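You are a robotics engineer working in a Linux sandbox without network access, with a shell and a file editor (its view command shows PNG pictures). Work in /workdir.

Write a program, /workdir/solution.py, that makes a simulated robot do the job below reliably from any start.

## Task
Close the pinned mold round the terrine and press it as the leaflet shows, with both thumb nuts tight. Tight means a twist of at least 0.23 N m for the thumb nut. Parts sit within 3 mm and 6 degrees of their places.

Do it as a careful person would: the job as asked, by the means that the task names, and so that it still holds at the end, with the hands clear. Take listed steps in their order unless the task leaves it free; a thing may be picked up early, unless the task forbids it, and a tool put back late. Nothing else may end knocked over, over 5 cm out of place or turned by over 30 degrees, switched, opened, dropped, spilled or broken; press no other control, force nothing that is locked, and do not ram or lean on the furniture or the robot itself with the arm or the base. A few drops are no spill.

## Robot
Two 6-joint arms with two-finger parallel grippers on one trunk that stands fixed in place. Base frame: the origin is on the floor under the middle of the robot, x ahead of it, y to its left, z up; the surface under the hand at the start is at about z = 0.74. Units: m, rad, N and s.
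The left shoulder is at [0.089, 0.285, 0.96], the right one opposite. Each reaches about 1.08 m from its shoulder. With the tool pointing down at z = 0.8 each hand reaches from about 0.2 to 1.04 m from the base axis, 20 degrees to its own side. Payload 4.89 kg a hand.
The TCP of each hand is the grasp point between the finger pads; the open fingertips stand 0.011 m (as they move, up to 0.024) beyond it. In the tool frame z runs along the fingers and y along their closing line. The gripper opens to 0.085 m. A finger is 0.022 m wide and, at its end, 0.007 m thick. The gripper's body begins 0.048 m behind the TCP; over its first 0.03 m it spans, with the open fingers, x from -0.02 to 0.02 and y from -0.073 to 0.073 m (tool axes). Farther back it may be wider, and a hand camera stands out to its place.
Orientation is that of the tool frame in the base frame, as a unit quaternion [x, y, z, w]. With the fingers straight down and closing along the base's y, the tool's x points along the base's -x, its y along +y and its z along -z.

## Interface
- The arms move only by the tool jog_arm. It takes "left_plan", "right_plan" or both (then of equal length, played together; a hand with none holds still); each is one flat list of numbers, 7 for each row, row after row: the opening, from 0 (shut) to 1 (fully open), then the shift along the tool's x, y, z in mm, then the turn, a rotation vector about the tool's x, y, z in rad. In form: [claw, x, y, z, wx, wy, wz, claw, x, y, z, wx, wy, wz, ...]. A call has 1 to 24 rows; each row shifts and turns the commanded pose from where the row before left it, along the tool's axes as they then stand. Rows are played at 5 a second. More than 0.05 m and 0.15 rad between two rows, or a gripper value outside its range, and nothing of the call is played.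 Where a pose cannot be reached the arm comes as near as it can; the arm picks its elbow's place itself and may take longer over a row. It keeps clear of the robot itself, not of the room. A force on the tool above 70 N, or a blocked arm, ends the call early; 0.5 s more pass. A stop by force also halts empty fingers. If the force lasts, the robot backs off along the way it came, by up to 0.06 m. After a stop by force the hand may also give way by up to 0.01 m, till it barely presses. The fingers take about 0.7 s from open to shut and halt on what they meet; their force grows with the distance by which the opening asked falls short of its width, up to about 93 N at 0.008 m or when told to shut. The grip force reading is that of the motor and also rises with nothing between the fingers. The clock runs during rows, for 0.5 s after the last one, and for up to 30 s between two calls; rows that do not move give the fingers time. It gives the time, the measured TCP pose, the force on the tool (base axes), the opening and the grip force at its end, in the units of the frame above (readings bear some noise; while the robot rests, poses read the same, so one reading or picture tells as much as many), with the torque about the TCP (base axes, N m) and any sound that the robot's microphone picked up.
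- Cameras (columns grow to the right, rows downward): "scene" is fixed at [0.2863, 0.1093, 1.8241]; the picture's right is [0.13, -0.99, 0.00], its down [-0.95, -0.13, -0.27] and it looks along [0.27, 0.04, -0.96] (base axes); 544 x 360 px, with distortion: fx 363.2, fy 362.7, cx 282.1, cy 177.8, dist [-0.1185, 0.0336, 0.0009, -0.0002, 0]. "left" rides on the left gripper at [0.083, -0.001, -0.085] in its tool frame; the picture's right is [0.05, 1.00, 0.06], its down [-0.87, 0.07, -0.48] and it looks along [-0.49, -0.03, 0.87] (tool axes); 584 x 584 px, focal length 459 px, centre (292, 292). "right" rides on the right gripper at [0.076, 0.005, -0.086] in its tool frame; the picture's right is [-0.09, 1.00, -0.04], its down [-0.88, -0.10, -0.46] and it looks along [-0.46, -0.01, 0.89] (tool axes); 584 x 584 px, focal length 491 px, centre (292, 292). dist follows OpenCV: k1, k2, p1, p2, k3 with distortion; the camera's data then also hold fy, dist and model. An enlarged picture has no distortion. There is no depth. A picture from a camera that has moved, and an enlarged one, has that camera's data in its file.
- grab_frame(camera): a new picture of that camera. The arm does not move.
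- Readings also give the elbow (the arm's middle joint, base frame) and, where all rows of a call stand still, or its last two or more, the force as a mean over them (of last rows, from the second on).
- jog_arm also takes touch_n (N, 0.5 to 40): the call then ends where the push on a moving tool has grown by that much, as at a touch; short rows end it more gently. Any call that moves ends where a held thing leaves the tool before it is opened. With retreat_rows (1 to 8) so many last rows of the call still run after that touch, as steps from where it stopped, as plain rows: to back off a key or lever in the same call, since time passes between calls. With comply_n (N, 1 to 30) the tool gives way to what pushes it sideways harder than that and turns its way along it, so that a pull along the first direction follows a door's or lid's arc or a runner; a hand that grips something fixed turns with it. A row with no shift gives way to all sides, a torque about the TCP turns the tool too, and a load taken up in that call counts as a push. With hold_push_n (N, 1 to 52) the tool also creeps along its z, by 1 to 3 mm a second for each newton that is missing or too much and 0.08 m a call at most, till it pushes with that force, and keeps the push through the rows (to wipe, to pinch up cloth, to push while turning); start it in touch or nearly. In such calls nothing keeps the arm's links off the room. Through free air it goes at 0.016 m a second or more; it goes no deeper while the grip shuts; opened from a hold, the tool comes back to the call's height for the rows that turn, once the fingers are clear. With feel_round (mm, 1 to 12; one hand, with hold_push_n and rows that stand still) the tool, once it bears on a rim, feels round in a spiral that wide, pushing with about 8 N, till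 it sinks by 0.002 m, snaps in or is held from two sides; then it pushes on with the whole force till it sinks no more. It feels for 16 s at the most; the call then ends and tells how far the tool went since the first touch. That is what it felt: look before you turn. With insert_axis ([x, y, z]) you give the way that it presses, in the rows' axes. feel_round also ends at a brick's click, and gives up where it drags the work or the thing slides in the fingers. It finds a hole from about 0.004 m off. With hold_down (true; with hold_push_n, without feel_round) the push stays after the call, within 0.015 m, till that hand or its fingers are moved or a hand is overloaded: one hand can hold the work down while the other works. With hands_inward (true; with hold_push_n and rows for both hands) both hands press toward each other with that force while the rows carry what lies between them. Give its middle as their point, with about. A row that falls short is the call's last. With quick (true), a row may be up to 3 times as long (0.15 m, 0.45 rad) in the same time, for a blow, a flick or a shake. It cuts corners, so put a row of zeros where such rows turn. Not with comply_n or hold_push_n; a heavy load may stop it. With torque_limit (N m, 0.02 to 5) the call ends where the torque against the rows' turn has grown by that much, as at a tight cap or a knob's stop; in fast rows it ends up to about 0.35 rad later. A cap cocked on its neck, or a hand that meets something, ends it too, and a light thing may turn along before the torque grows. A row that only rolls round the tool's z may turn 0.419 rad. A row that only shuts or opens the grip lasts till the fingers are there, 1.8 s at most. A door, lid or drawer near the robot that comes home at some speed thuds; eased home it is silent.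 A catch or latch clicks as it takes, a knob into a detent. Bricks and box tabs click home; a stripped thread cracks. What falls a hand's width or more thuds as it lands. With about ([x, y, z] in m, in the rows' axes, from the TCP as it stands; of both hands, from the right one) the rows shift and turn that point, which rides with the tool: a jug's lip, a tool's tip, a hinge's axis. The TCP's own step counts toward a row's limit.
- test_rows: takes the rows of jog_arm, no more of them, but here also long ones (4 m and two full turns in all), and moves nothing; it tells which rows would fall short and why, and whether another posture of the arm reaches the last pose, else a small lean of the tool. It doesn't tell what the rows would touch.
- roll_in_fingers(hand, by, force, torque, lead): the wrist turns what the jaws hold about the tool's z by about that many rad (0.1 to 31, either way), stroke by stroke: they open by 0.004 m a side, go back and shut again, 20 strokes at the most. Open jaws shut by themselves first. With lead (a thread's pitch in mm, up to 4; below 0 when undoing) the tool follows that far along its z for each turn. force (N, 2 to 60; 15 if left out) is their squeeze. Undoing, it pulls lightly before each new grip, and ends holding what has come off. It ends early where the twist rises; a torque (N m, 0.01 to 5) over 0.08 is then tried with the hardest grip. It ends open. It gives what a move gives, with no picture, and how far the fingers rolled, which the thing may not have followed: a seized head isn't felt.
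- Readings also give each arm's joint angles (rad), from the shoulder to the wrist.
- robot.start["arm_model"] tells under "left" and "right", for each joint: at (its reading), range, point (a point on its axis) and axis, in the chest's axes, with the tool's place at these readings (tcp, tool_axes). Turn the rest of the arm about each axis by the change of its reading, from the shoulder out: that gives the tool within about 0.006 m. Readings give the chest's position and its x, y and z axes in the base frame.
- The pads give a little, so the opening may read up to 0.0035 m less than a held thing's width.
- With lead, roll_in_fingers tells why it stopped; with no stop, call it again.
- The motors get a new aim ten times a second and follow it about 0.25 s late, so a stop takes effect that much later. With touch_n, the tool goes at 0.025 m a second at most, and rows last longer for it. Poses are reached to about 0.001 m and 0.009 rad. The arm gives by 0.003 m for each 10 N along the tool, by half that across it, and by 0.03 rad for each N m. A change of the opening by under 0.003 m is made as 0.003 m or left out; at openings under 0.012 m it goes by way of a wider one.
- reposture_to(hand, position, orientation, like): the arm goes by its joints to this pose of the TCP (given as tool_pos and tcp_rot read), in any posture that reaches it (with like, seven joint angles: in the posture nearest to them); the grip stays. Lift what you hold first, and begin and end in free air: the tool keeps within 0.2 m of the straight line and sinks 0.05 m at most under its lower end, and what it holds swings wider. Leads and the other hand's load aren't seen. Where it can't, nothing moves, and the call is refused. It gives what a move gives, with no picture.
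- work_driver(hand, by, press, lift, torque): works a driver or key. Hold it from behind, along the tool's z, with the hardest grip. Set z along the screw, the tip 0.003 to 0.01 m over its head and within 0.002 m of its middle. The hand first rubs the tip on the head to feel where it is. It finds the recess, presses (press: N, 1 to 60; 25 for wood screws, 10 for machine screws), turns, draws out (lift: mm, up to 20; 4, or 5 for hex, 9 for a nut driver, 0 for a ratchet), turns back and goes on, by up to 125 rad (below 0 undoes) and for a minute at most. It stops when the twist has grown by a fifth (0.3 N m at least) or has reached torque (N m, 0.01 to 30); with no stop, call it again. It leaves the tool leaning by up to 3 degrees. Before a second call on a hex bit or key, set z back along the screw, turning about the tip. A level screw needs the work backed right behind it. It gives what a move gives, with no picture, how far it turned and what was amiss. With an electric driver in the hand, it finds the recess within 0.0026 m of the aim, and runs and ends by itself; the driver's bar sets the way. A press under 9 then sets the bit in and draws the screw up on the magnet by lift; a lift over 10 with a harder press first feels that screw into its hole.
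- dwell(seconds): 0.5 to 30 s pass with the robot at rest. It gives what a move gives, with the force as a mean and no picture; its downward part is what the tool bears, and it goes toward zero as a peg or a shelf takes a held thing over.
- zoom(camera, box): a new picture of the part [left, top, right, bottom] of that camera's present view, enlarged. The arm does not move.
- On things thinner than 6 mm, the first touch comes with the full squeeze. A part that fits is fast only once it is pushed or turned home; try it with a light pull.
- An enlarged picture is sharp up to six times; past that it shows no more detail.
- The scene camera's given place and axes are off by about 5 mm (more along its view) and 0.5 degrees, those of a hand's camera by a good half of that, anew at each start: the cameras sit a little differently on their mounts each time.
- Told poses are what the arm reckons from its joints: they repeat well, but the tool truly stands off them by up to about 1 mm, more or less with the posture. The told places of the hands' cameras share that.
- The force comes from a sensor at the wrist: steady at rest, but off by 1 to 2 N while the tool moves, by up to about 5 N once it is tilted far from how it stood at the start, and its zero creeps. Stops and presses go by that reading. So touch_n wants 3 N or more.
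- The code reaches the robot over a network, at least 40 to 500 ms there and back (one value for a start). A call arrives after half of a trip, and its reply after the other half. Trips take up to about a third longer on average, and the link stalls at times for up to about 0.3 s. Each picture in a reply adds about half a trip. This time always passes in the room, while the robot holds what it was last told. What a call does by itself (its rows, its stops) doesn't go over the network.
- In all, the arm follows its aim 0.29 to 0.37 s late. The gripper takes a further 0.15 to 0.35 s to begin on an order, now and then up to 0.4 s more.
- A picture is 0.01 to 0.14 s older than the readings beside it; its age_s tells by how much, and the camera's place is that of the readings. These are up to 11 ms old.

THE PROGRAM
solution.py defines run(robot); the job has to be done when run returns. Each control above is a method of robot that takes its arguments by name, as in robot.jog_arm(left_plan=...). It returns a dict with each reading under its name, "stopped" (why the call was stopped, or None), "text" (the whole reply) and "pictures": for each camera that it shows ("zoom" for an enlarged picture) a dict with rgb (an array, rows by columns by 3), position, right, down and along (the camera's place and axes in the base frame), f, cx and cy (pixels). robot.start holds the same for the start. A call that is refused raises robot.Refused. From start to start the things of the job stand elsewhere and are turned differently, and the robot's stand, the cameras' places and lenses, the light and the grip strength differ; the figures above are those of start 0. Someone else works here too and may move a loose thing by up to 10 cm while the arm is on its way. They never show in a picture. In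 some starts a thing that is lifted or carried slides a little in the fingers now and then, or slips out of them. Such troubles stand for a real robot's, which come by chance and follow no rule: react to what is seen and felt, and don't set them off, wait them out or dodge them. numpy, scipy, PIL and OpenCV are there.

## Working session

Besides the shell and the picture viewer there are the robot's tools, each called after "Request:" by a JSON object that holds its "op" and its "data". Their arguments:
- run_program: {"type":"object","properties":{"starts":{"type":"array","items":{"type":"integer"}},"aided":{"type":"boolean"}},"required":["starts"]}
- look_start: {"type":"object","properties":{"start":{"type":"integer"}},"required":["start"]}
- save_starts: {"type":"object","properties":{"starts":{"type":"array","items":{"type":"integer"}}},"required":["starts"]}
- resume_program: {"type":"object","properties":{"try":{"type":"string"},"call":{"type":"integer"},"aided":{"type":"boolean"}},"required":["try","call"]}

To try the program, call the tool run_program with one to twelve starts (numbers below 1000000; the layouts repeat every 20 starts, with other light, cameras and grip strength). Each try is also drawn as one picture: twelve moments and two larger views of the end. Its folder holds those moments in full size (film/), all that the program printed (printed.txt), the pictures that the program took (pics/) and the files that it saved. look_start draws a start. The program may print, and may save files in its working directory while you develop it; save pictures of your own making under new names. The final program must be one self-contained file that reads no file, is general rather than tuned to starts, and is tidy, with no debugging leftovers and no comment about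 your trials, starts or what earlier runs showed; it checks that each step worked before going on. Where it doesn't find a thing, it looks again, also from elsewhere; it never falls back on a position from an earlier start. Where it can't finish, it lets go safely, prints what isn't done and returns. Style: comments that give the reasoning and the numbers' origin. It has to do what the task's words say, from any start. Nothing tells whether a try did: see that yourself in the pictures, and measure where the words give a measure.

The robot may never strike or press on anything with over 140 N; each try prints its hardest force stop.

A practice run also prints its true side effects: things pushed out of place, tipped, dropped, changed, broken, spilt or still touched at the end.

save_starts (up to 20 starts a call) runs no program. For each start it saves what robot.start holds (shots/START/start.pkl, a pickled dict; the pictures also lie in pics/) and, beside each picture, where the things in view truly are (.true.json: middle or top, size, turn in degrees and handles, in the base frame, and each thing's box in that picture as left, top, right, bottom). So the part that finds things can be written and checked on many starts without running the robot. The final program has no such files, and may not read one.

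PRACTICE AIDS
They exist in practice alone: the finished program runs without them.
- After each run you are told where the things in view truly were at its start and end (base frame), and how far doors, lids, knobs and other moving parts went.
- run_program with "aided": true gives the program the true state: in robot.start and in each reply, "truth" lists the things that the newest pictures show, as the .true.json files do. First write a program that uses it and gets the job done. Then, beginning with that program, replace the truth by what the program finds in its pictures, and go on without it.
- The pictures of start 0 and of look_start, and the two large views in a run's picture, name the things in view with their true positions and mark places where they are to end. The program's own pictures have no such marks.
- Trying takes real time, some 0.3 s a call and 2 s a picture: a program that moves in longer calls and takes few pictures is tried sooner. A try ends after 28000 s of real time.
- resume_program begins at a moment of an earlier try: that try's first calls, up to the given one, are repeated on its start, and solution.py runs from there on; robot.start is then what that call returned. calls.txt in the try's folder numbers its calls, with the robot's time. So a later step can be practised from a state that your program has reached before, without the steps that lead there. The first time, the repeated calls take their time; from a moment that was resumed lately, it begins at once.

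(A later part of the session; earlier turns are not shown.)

View /workdir/runs/041_start97/film.png

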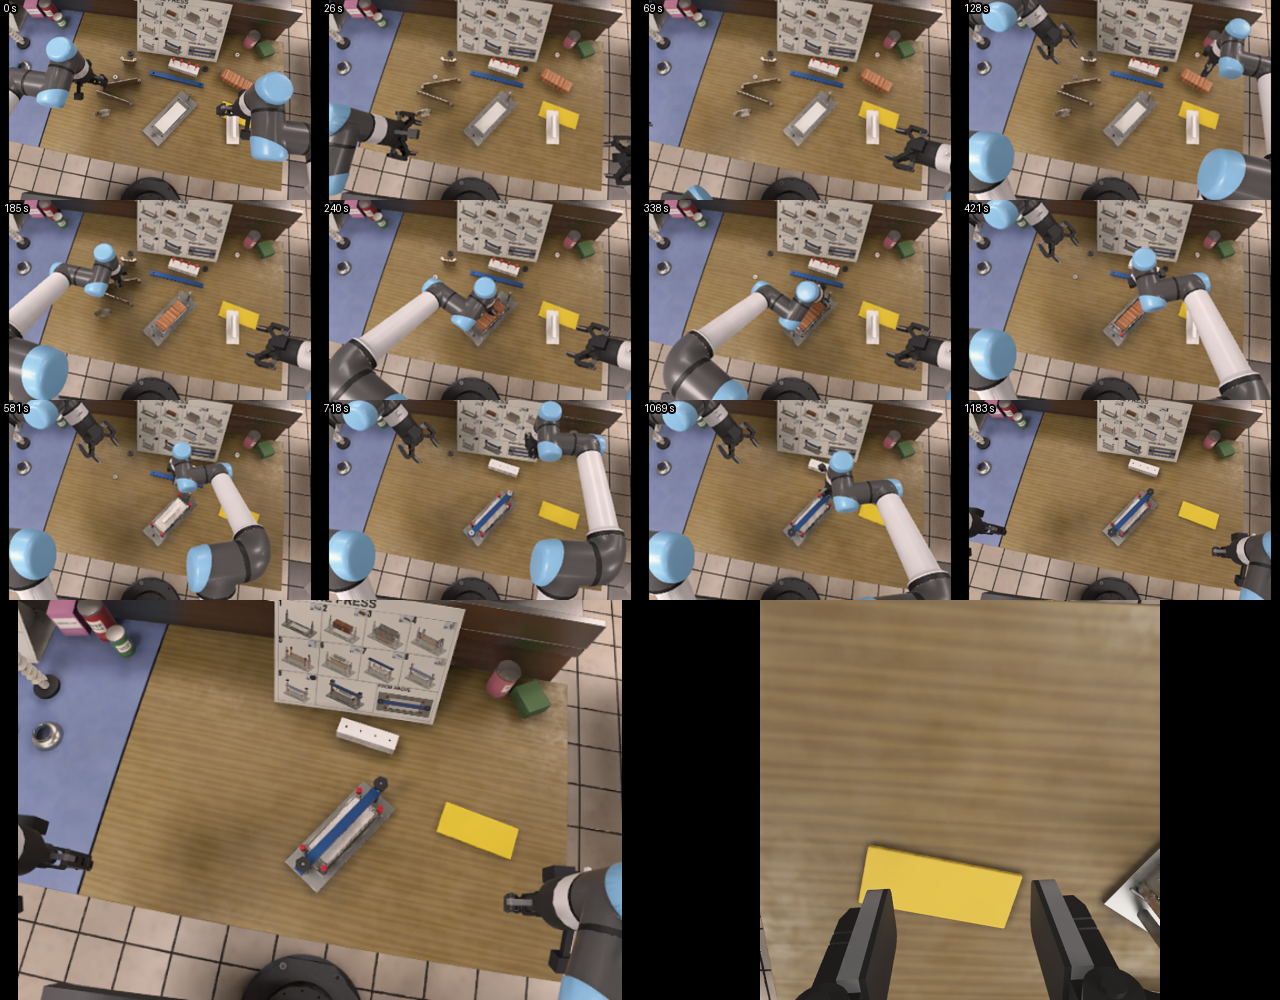

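View /workdir/v/a.png

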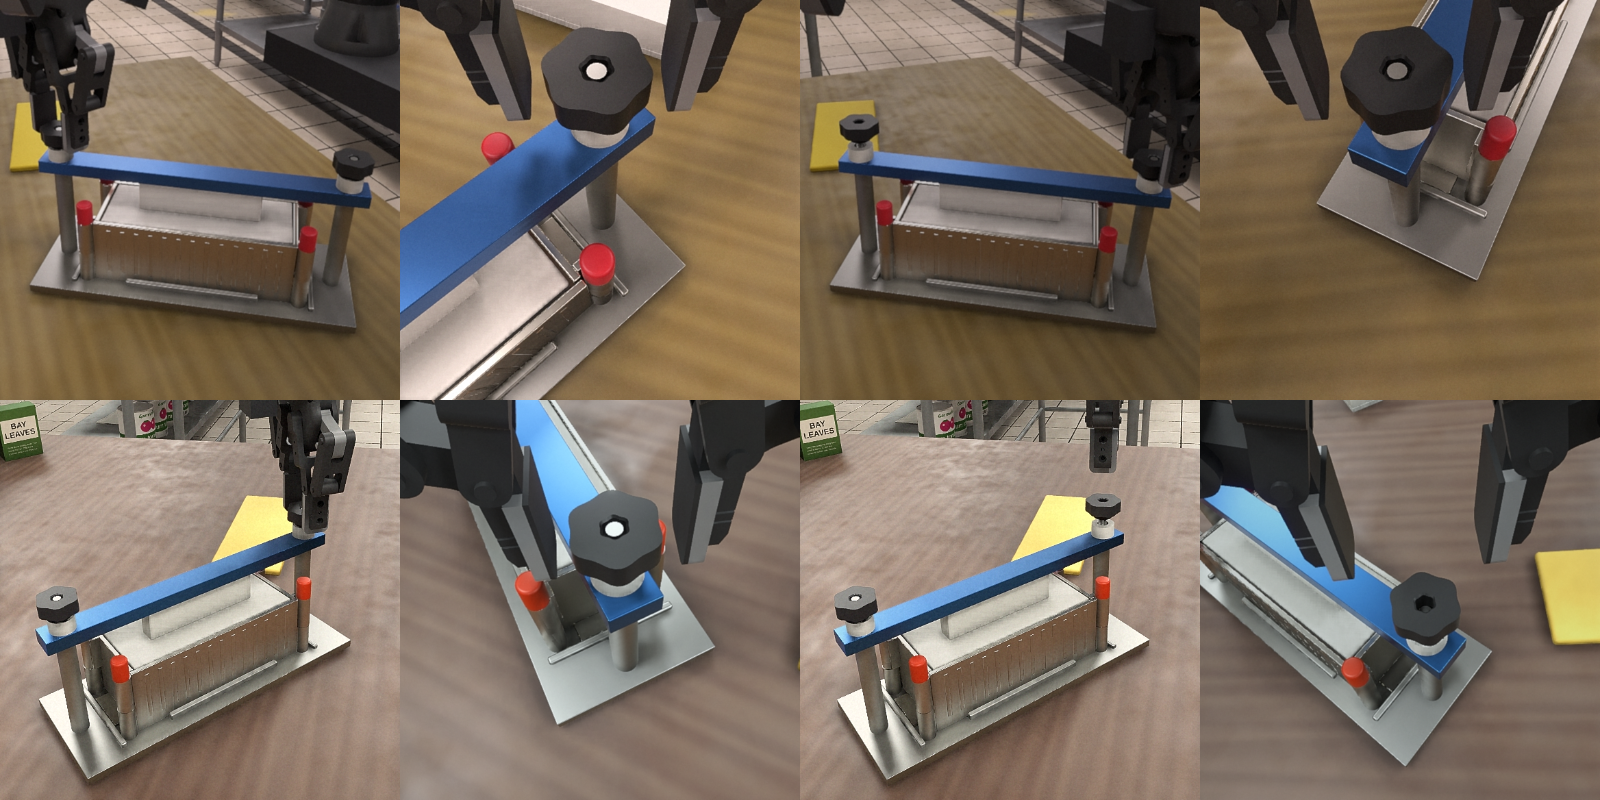

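```bash
cd /workdir; python3 - <<'E'
import cv2,glob,numpy as np
def pics(s):
    d=f'/workdir/runs/041_start{s}'
    calls=[l.split() for l in open(d+'/calls.txt') if l.split()[0].isdigit()]
    files=dict(zip([int(c[0]) for c in calls if 'zoom' in c],sorted(glob.glob(d+'/pics/*_zoom.png'),key=lambda f:(len(f),f))))
    seq=''.join('z' if 'zoom' in c else 'j' for c in calls)
    import re
    return files,[int(calls[m.start()][0]) for m in re.finditer('(jz){20,}',seq)],calls
rows=[]
for s in (85,88,94):
    files,sv,calls=pics(s); print(s,sv)
    for n in sv[1:]:
        ks=[k for k in files if k<n][-5:]; print(' ',ks,[c[1] for c in calls[ks[-1]-1:n]])
        rows.append(np.hstack([cv2.putText(cv2.resize(cv2.imread(files[k]),(270,270))[::-1,::-1].copy(),f'{s}:{k}',(5,262),0,.6,(0,0,255),2) for k in ks]))
f=sorted(glob.glob('/workdir/runs/041_start95/film/*'))
rows.append(np.hstack([cv2.resize(cv2.imread(x)[120:340,190:410],(270,270)) for x in f[-5:]]))
cv2.imwrite('/workdir/v/a.png',np.vstack(rows))
E
```

```text
85 [3, 364, 444]
  [346, 351, 352, 354, 357] ['612.5', '614.1', '616.3', '621.9', '622.8', '628.4', '629.6', '631.5']
  [419, 424, 427, 433, 434] ['739.5', '745.0', '750.6', '754.1', '758.8', '760.3', '762.9', '768.4', '774.0', '775.3', '777.0']
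88 [3, 133]
  [111, 113, 115, 121, 122] ['218.3', '224.3', '225.7', '229.1', '234.7', '238.9', '242.4', '244.1', '246.3', '251.1', '253.0', '254.8']
94 [3, 378, 463, 534]
  [355, 358, 361, 367, 368] ['695.6', '700.3', '706.0', '710.0', '714.5', '716.0', '718.6', '723.7', '729.4', '730.4', '732.4']
  [447, 449, 450, 459, 460] ['867.8', '873.6', '876.9', '879.6']
  [508, 510, 513, 515, 519] ['964.3', '967.7', '968.8', '970.6', '972.7', '974.2', '979.9', '983.8', '984.8', '985.9', '987.5', '988.8', '993.9', '999.5', '1002.0', '1004.8']
```

View /workdir/v/a.png

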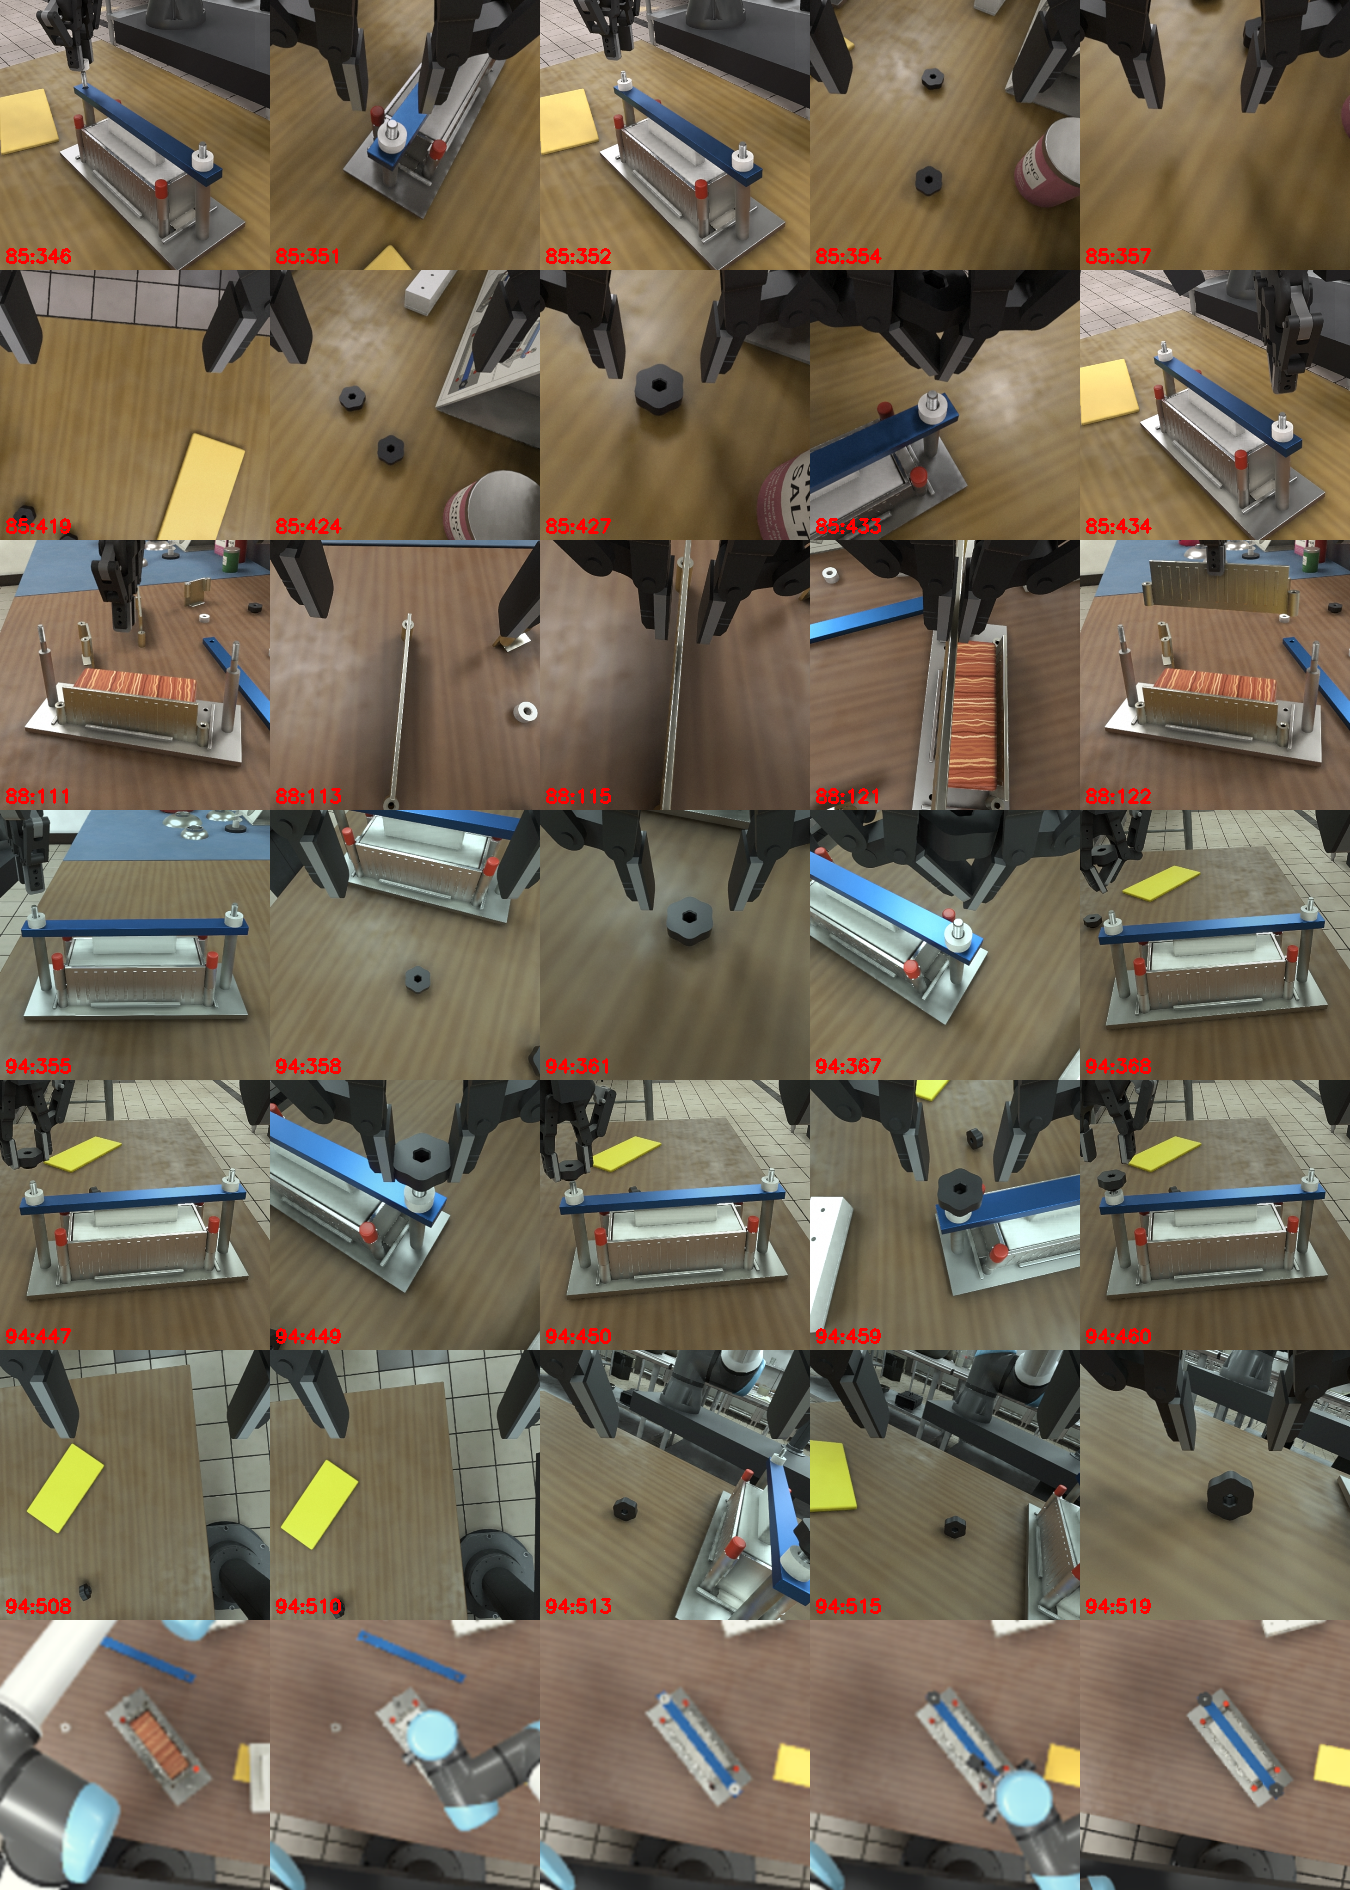

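Request:
{"op": "run_program", "data": {"starts": [96,98,99,100,101,103,109,132]}}

```text
start 96: the program ran to its end; ended at 1168 s after 475 calls; force stops 0; side effects: none; picture: runs/042_start96/film.png
truly, at the start (base frame, m): terrine press base middle [0.471, 0.054, 0.813], turned -9.0 degrees; pork terrine middle [0.502, -0.289, 0.775], turned -91.0 degrees; long mold wall middle [0.469, 0.347, 0.774], turned -88.0 degrees; long mold wall middle [0.558, 0.446, 0.774], turned -122.0 degrees; short mold wall middle [0.579, 0.185, 0.774], turned 89.0 degrees; short mold wall middle [0.744, 0.396, 0.774], turned 138.0 degrees; mold pin middle [0.783, 0.293, 0.791], turned -70.0 degrees; mold pin middle [0.798, 0.257, 0.791], turned -70.0 degrees; mold pin middle [0.811, 0.22, 0.791], turned -70.0 degrees; mold pin middle [0.824, 0.184, 0.791], turned -70.0 degrees; pressing plate middle [0.739, -0.147, 0.762], turned -57.0 degrees; press bar middle [0.743, 0.131, 0.75], turned -81.0 degrees; press spacer middle [0.854, -0.036, 0.75], turned 158.0 degrees; press spacer middle [0.653, 0.218, 0.75], turned -4.0 degrees; thumb nut middle [0.663, -0.006, 0.752], turned -34.0 degrees; thumb nut middle [0.648, 0.382, 0.752], turned 98.0 degrees
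truly, at the end (base frame, m): terrine press base middle [0.472, 0.056, 0.813], turned -8.0 degrees; long mold wall middle [0.477, 0.089, 0.784], turned 172.0 degrees; long mold wall middle [0.467, 0.023, 0.784], turned 172.0 degrees; short mold wall middle [0.563, 0.043, 0.784], turned -9.0 degrees; short mold wall middle [0.381, 0.069, 0.784], turned 172.0 degrees; mold pin middle [0.384, 0.101, 0.789], turned -130.0 degrees; mold pin middle [0.56, 0.009, 0.79], turned -68.0 degrees; mold pin middle [0.374, 0.037, 0.79], turned -67.0 degrees; mold pin middle [0.57, 0.075, 0.789], turned -99.0 degrees; pressing plate middle [0.472, 0.055, 0.825], turned -8.0 degrees; press bar middle [0.472, 0.055, 0.849], turned 171.0 degrees; press spacer middle [0.594, 0.038, 0.861], turned 180.0 degrees; press spacer middle [0.35, 0.073, 0.861], turned -43.0 degrees; thumb nut middle [0.594, 0.038, 0.875], turned -117.0 degrees; thumb nut middle [0.349, 0.074, 0.875], turned -174.0 degrees; small yellow board middle [0.5, -0.189, 0.748], turned -54.0 degrees
The mold is closed and pressed, and both thumb nuts are tight.

start 98: the program ran to its end; ended at 1174 s after 469 calls; force stops 0; side effects: none; picture: runs/042_start98/film.png
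truly, at the start (base frame, m): terrine press base middle [0.57, -0.124, 0.821], turned 74.0 degrees; pork terrine middle [0.573, -0.443, 0.779], turned 40.0 degrees; long mold wall middle [0.644, 0.238, 0.778], turned -84.0 degrees; long mold wall middle [0.682, 0.221, 0.778], turned -87.0 degrees; short mold wall middle [0.562, 0.124, 0.778], turned -1.0 degrees; short mold wall middle [0.814, 0.276, 0.778], turned -108.0 degrees; mold pin middle [0.829, 0.068, 0.797], turned -95.0 degrees; mold pin middle [0.824, 0.025, 0.797], turned -95.0 degrees; mold pin middle [0.82, -0.019, 0.797], turned -95.0 degrees; mold pin middle [0.816, -0.062, 0.797], turned -95.0 degrees; pressing plate middle [0.81, -0.446, 0.765], turned 106.0 degrees; press bar middle [0.752, -0.09, 0.751], turned -69.0 degrees; press spacer middle [0.882, -0.313, 0.751], turned 75.0 degrees; press spacer middle [0.743, 0.134, 0.751], turned 138.0 degrees; thumb nut middle [0.867, -0.107, 0.754], turned -103.0 degrees; thumb nut middle [0.737, 0.315, 0.754], turned 66.0 degrees
truly, at the end (base frame, m): terrine press base middle [0.568, -0.124, 0.821], turned 73.0 degrees; long mold wall middle [0.604, -0.134, 0.789], turned -107.0 degrees; long mold wall middle [0.533, -0.113, 0.789], turned -107.0 degrees; short mold wall middle [0.538, -0.221, 0.789], turned -106.0 degrees; short mold wall middle [0.599, -0.027, 0.789], turned 73.0 degrees; mold pin middle [0.502, -0.213, 0.795], turned -167.0 degrees; mold pin middle [0.634, -0.035, 0.795], turned -106.0 degrees; mold pin middle [0.564, -0.013, 0.795], turned -78.0 degrees; mold pin middle [0.573, -0.234, 0.795], turned -106.0 degrees; pressing plate middle [0.567, -0.123, 0.834], turned 73.0 degrees; press bar middle [0.568, -0.124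, 0.861], turned -107.0 degrees; press spacer middle [0.528, -0.255, 0.874], turned 89.0 degrees; press spacer middle [0.609, 0.008, 0.874], turned 122.0 degrees; thumb nut middle [0.608, 0.008, 0.89], turned 120.0 degrees; thumb nut middle [0.528, -0.255, 0.89], turned -136.0 degrees; small yellow board middle [0.603, -0.463, 0.749], turned -154.0 degrees
The mold is closed and pressed, and both thumb nuts are tight.

start 99: the program ran to its end; ended at 1563 s after 639 calls; force stops 0; side effects: none; picture: runs/042_start99/film.png
truly, at the start (base frame, m): terrine press base middle [0.505, -0.066, 0.813], turned 67.0 degrees; pork terrine middle [0.583, -0.501, 0.771], turned -83.0 degrees; long mold wall middle [0.601, 0.235, 0.77], turned -76.0 degrees; long mold wall middle [0.652, 0.195, 0.77], turned -75.0 degrees; short mold wall middle [0.65, 0.024, 0.77], turned 5.0 degrees; short mold wall middle [0.827, 0.155, 0.77], turned -46.0 degrees; mold pin middle [0.789, -0.125, 0.789], turned -82.0 degrees; mold pin middle [0.795, -0.168, 0.789], turned -82.0 degrees; mold pin middle [0.799, -0.211, 0.789], turned -82.0 degrees; mold pin middle [0.807, -0.253, 0.789], turned -82.0 degrees; pressing plate middle [0.757, -0.445, 0.757], turned 106.0 degrees; press bar middle [0.712, -0.133, 0.743], turned -96.0 degrees; press spacer middle [0.8, 0.303, 0.743], turned -106.0 degrees; press spacer middle [0.653, -0.094, 0.743], turned 167.0 degrees; thumb nut middle [0.815, 0.243, 0.746], turned 138.0 degrees; thumb nut middle [0.941, -0.276, 0.746], turned -145.0 degrees
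truly, at the end (base frame, m): terrine press base middle [0.502, -0.066, 0.813], turned 66.0 degrees; long mold wall middle [0.469, -0.051, 0.781], turned -114.0 degrees; long mold wall middle [0.536, -0.08, 0.781], turned -114.0 degrees; short mold wall middle [0.543, 0.027, 0.781], turned 66.0 degrees; short mold wall middle [0.461, -0.158, 0.781], turned -114.0 degrees; mold pin middle [0.426, -0.146, 0.787], turned -84.0 degrees; mold pin middle [0.494, -0.174, 0.787], turned -83.0 degrees; mold pin middle [0.511, 0.044, 0.787], turned -53.0 degrees; mold pin middle [0.577, 0.014, 0.787], turned -86.0 degrees; pressing plate middle [0.502, -0.066, 0.826], turned 66.0 degrees; press bar middle [0.502, -0.066, 0.853], turned -114.0 degrees; press spacer middle [0.446, -0.191, 0.865], turned 164.0 degrees; press spacer middle [0.557, 0.058, 0.865], turned 173.0 degrees; thumb nut middle [0.557, 0.059, 0.881], turned 174.0 degrees; thumb nut middle [0.446, -0.19, 0.881], turned 21.0 degrees; small yellow board middle [0.574, -0.42, 0.741], turned -74.0 degrees
Setback: the spacer slipped out of the fingers
The mold is closed and pressed, and both thumb nuts are tight.

start 100: the program ran to its end; ended at 1159 s after 526 calls; force stops 0; side effects: none; picture: runs/042_start100/film.png
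truly, at the start (base frame, m): terrine press base middle [0.47, 0.104, 0.814], turned -139.0 degrees; pork terrine middle [0.623, -0.177, 0.77], turned 174.0 degrees; long mold wall middle [0.57, 0.409, 0.772], turned -79.0 degrees; long mold wall middle [0.609, 0.431, 0.772], turned -79.0 degrees; short mold wall middle [0.766, 0.391, 0.772], turned -98.0 degrees; short mold wall middle [0.501, 0.404, 0.772], turned -146.0 degrees; mold pin middle [0.825, 0.207, 0.791], turned -88.0 degrees; mold pin middle [0.827, 0.165, 0.791], turned -88.0 degrees; mold pin middle [0.829, 0.123, 0.791], turned -88.0 degrees; mold pin middle [0.831, 0.081, 0.791], turned -88.0 degrees; pressing plate middle [0.819, -0.198, 0.76], turned -78.0 degrees; press bar middle [0.717, 0.192, 0.746], turned -87.0 degrees; press spacer middle [0.709, -0.067, 0.746], turned 130.0 degrees; press spacer middle [0.949, -0.171, 0.746], turned -94.0 degrees; thumb nut middle [0.788, -0.013, 0.749], turned -125.0 degrees; thumb nut middle [0.8, 0.435, 0.749], turned -102.0 degrees
truly, at the end (base frame, m): terrine press base middle [0.47, 0.105, 0.814], turned -139.0 degrees; long mold wall middle [0.493, 0.077, 0.783], turned -139.0 degrees; long mold wall middle [0.447, 0.132, 0.783], turned -139.0 degrees; short mold wall middle [0.396, 0.039, 0.783], turned -139.0 degrees; short mold wall middle [0.545, 0.169, 0.783], turned 41.0 degrees; mold pin middle [0.417, 0.01, 0.789], turned -158.0 degrees; mold pin middle [0.523, 0.198, 0.789], turned -139.0 degrees; mold pin middle [0.57, 0.144, 0.789], turned -138.0 degrees; mold pin middle [0.371, 0.064, 0.789], turned -168.0 degrees; pressing plate middle [0.47, 0.104, 0.827], turned 41.0 degrees; press bar middle [0.471, 0.105, 0.853],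 turned -139.0 degrees; press spacer middle [0.571, 0.193, 0.866], turned 141.0 degrees; press spacer middle [0.369, 0.017, 0.866], turned 67.0 degrees; thumb nut middle [0.369, 0.017, 0.881], turned -157.0 degrees; thumb nut middle [0.57, 0.192, 0.881], turned -173.0 degrees; small yellow board middle [0.693, -0.311, 0.744], turned -69.0 degrees
Setback: the plate is not where it was
The mold is closed and pressed, and both thumb nuts are tight.

start 101: the program ran to its end; ended at 1456 s after 609 calls; force stops 0; side effects: none; picture: runs/042_start101/film.png
truly, at the start (base frame, m): terrine press base middle [0.447, -0.017, 0.825], turned 177.0 degrees; pork terrine middle [0.769, -0.442, 0.775], turned -14.0 degrees; long mold wall middle [0.517, 0.284, 0.782], turned -106.0 degrees; long mold wall middle [0.622, 0.218, 0.782], turned -93.0 degrees; short mold wall middle [0.833, 0.277, 0.782], turned -145.0 degrees; short mold wall middle [0.697, 0.227, 0.782], turned -60.0 degrees; mold pin middle [0.784, -0.022, 0.801], turned -93.0 degrees; mold pin middle [0.782, -0.065, 0.801], turned -93.0 degrees; mold pin middle [0.78, -0.108, 0.801], turned -93.0 degrees; mold pin middle [0.778, -0.15, 0.801], turned -93.0 degrees; pressing plate middle [0.447, -0.264, 0.777], turned -50.0 degrees; press bar middle [0.695, -0.002, 0.755], turned -95.0 degrees; press spacer middle [0.608, -0.139, 0.755], turned -114.0 degrees; press spacer middle [0.687, -0.277, 0.755], turned -53.0 degrees; thumb nut middle [0.769, -0.309, 0.758], turned 20.0 degrees; thumb nut middle [0.448, 0.162, 0.758], turned -69.0 degrees
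truly, at the end (base frame, m): terrine press base middle [0.445, -0.02, 0.825], turned 176.0 degrees; long mold wall middle [0.443, -0.057, 0.793], turned 176.0 degrees; long mold wall middle [0.448, 0.017, 0.793], turned 176.0 degrees; short mold wall middle [0.344, -0.014, 0.793], turned 175.0 degrees; short mold wall middle [0.546, -0.026, 0.793], turned -3.0 degrees; mold pin middle [0.547, -0.063, 0.799], turned -82.0 degrees; mold pin middle [0.339, -0.05, 0.799], turned -64.0 degrees; mold pin middle [0.551, 0.01, 0.799], turned -63.0 degrees; mold pin middle [0.345, 0.022, 0.799], turned -46.0 degrees; pressing plate middle [0.445, -0.02, 0.838], turned -4.0 degrees; press bar middle [0.446, -0.021, 0.865], turned -4.0 degrees; press spacer middle [0.31, -0.011, 0.877], turned -88.0 degrees; press spacer middle [0.581, -0.03, 0.877], turned -22.0 degrees; thumb nut middle [0.31, -0.011, 0.893], turned 80.0 degrees; thumb nut middle [0.581, -0.029, 0.893], turned -118.0 degrees; small yellow board middle [0.462, -0.342, 0.753], turned -81.0 degrees
Setback: the terrine slipped out of the fingers
Setback: the spacer is not where it was
The mold is closed and pressed, and both thumb nuts are tight.

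start 103: the program ran to its end; ended at 1412 s after 478 calls; force stops 0; side effects: none; picture: runs/042_start103/film.png
truly, at the start (base frame, m): terrine press base middle [0.509, -0.118, 0.819], turned 177.0 degrees; pork terrine middle [0.466, -0.328, 0.781], turned -29.0 degrees; long mold wall middle [0.571, 0.292, 0.779], turned -83.0 degrees; long mold wall middle [0.664, 0.305, 0.779], turned -70.0 degrees; short mold wall middle [0.496, 0.257, 0.779], turned -104.0 degrees; short mold wall middle [0.591, 0.063, 0.779], turned 104.0 degrees; mold pin middle [0.766, 0.161, 0.797], turned -70.0 degrees; mold pin middle [0.781, 0.124, 0.797], turned -70.0 degrees; mold pin middle [0.795, 0.087, 0.797], turned -70.0 degrees; mold pin middle [0.808, 0.049, 0.797], turned -70.0 degrees; pressing plate middle [0.785, -0.306, 0.767], turned -162.0 degrees; press bar middle [0.706, -0.067, 0.754], turned -98.0 degrees; press spacer middle [0.668, 0.039, 0.754], turned 54.0 degrees; press spacer middle [0.899, -0.278, 0.754], turned -108.0 degrees; thumb nut middle [0.813, -0.18, 0.757], turned -160.0 degrees; thumb nut middle [0.746, 0.287, 0.757], turned 113.0 degrees
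truly, at the end (base frame, m): terrine press base middle [0.509, -0.119, 0.819], turned 177.0 degrees; long mold wall middle [0.507, -0.153, 0.789], turned 177.0 degrees; long mold wall middle [0.511, -0.085, 0.789], turned 177.0 degrees; short mold wall middle [0.414, -0.113, 0.789], turned 177.0 degrees; short mold wall middle [0.603, -0.125, 0.789], turned -3.0 degrees; mold pin middle [0.414, -0.079, 0.795], turned -94.0 degrees; mold pin middle [0.603, -0.159, 0.795], turned -93.0 degrees; mold pin middle [0.411, -0.147, 0.795], turned -63.0 degrees; mold pin middle [0.607, -0.091, 0.795], turned -94.0 degrees; pressing plate middle [0.509, -0.119, 0.831], turned 177.0 degrees; press bar middle [0.509, -0.118, 0.856], turned 177.0 degrees; press spacer middle [0.635, -0.126, 0.868], turned 51.0 degrees; press spacer middle [0.382, -0.111, 0.868], turned -107.0 degrees; thumb nut middle [0.382, -0.111, 0.883], turned 89.0 degrees; thumb nut middle [0.635, -0.126, 0.883], turned -29.0 degrees; small yellow board middle [0.554, -0.379, 0.753], turned -53.0 degrees
The mold is closed and pressed, and both thumb nuts are tight.

start 109: the program ran to its end; ended at 1262 s after 547 calls; force stops 0; side effects: none; picture: runs/042_start109/film.png
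truly, at the start (base frame, m): terrine press base middle [0.439, -0.003, 0.801], turned -160.0 degrees; pork terrine middle [0.432, -0.289, 0.754], turned 91.0 degrees; long mold wall middle [0.535, 0.287, 0.761], turned -100.0 degrees; long mold wall middle [0.598, 0.289, 0.761], turned -85.0 degrees; short mold wall middle [0.737, 0.288, 0.761], turned 61.0 degrees; short mold wall middle [0.36, 0.314, 0.761], turned -68.0 degrees; mold pin middle [0.734, 0.063, 0.779], turned -101.0 degrees; mold pin middle [0.728, 0.023, 0.779], turned -101.0 degrees; mold pin middle [0.721, -0.016, 0.779], turned -101.0 degrees; mold pin middle [0.713, -0.056, 0.779], turned -101.0 degrees; pressing plate middle [0.704, -0.283, 0.749], turned -72.0 degrees; press bar middle [0.643, 0.012, 0.736], turned -87.0 degrees; press spacer middle [0.83, -0.294, 0.736], turned 80.0 degrees; press spacer middle [0.56, -0.199, 0.736], turned -48.0 degrees; thumb nut middle [0.823, 0.22, 0.739], turned -134.0 degrees; thumb nut middle [0.367, 0.169, 0.739], turned -41.0 degrees
truly, at the end (base frame, m): terrine press base middle [0.439, -0.003, 0.801], turned -160.0 degrees; long mold wall middle [0.45, -0.035, 0.771], turned 20.0 degrees; long mold wall middle [0.427, 0.029, 0.771], turned 20.0 degrees; short mold wall middle [0.527, 0.029, 0.771], turned 21.0 degrees; short mold wall middle [0.35, -0.035, 0.771], turned -160.0 degrees; mold pin middle [0.336, -0.004, 0.777], turned -70.0 degrees; mold pin middle [0.542, -0.001, 0.777], turned -100.0 degrees; mold pin middle [0.359, -0.068, 0.777], turned -40.0 degrees; mold pin middle [0.517, 0.062, 0.777], turned -40.0 degrees; pressing plate middle [0.438, -0.003, 0.813], turned 20.0 degrees; press bar middle [0.439, -0.003, 0.838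], turned -160.0 degrees; press spacer middle [0.319, -0.045, 0.85], turned 157.0 degrees; press spacer middle [0.558, 0.04, 0.85], turned -30.0 degrees; thumb nut middle [0.319, -0.046, 0.865], turned -160.0 degrees; thumb nut middle [0.558, 0.04, 0.865], turned -100.0 degrees; small yellow board middle [0.548, -0.368, 0.734], turned -113.0 degrees
Setback: the plate is not where it was
The mold is closed and pressed, and both thumb nuts are tight.

start 132: the program ran to its end; ended at 1545 s after 743 calls; force stops 0; side effects: none; picture: runs/042_start132/film.png
truly, at the start (base frame, m): terrine press base middle [0.704, -0.034, 0.821], turned -95.0 degrees; pork terrine middle [0.504, -0.335, 0.78], turned 129.0 degrees; long mold wall middle [0.683, 0.25, 0.779], turned -105.0 degrees; long mold wall middle [0.814, 0.277, 0.779], turned -73.0 degrees; short mold wall middle [0.52, 0.155, 0.779], turned -45.0 degrees; short mold wall middle [0.927, 0.335, 0.779], turned -163.0 degrees; mold pin middle [0.885, 0.06, 0.798], turned -106.0 degrees; mold pin middle [0.871, 0.019, 0.798], turned -119.0 degrees; mold pin middle [0.862, -0.022, 0.798], turned -106.0 degrees; mold pin middle [0.849, -0.062, 0.798], turned -101.0 degrees; pressing plate middle [0.732, -0.313, 0.766], turned -104.0 degrees; press bar middle [0.796, 0.002, 0.753], turned 86.0 degrees; press spacer middle [0.57, -0.017, 0.753], turned 128.0 degrees; press spacer middle [0.59, -0.1, 0.753], turned 173.0 degrees; thumb nut middle [0.733, 0.181, 0.755], turned 152.0 degrees; thumb nut middle [0.842, -0.259, 0.755], turned -82.0 degrees
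truly, at the end (base frame, m): terrine press base middle [0.704, -0.035, 0.821], turned -95.0 degrees; long mold wall middle [0.739, -0.037, 0.79], turned -95.0 degrees; long mold wall middle [0.668, -0.032, 0.79], turned -95.0 degrees; short mold wall middle [0.712, 0.065, 0.79], turned 85.0 degrees; short mold wall middle [0.695, -0.134, 0.79], turned -94.0 degrees; mold pin middle [0.748, 0.064, 0.796], turned -125.0 degrees; mold pin middle [0.659, -0.133, 0.796], turned -108.0 degrees; mold pin middle [0.73, -0.138, 0.796], turned -95.0 degrees; mold pin middle [0.677, 0.07, 0.796], turned -91.0 degrees; pressing plate middle [0.704, -0.035, 0.834], turned -95.0 degrees; press bar middle [0.704, -0.035, 0.86], turned 85.0 degrees; press spacer middle [0.715, 0.099, 0.873], turned 123.0 degrees; press spacer middle [0.692, -0.168, 0.873], turned -162.0 degrees; thumb nut middle [0.715, 0.099, 0.888], turned -149.0 degrees; thumb nut middle [0.692, -0.168, 0.888], turned -49.0 degrees; small yellow board middle [0.555, -0.322, 0.751], turned -143.0 degrees
Setback: the terrine slipped out of the fingers
Setback: the bar is not where it was
Setback: the spacer is not where it was
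The mold is closed and pressed, and both thumb nuts are tight.
```

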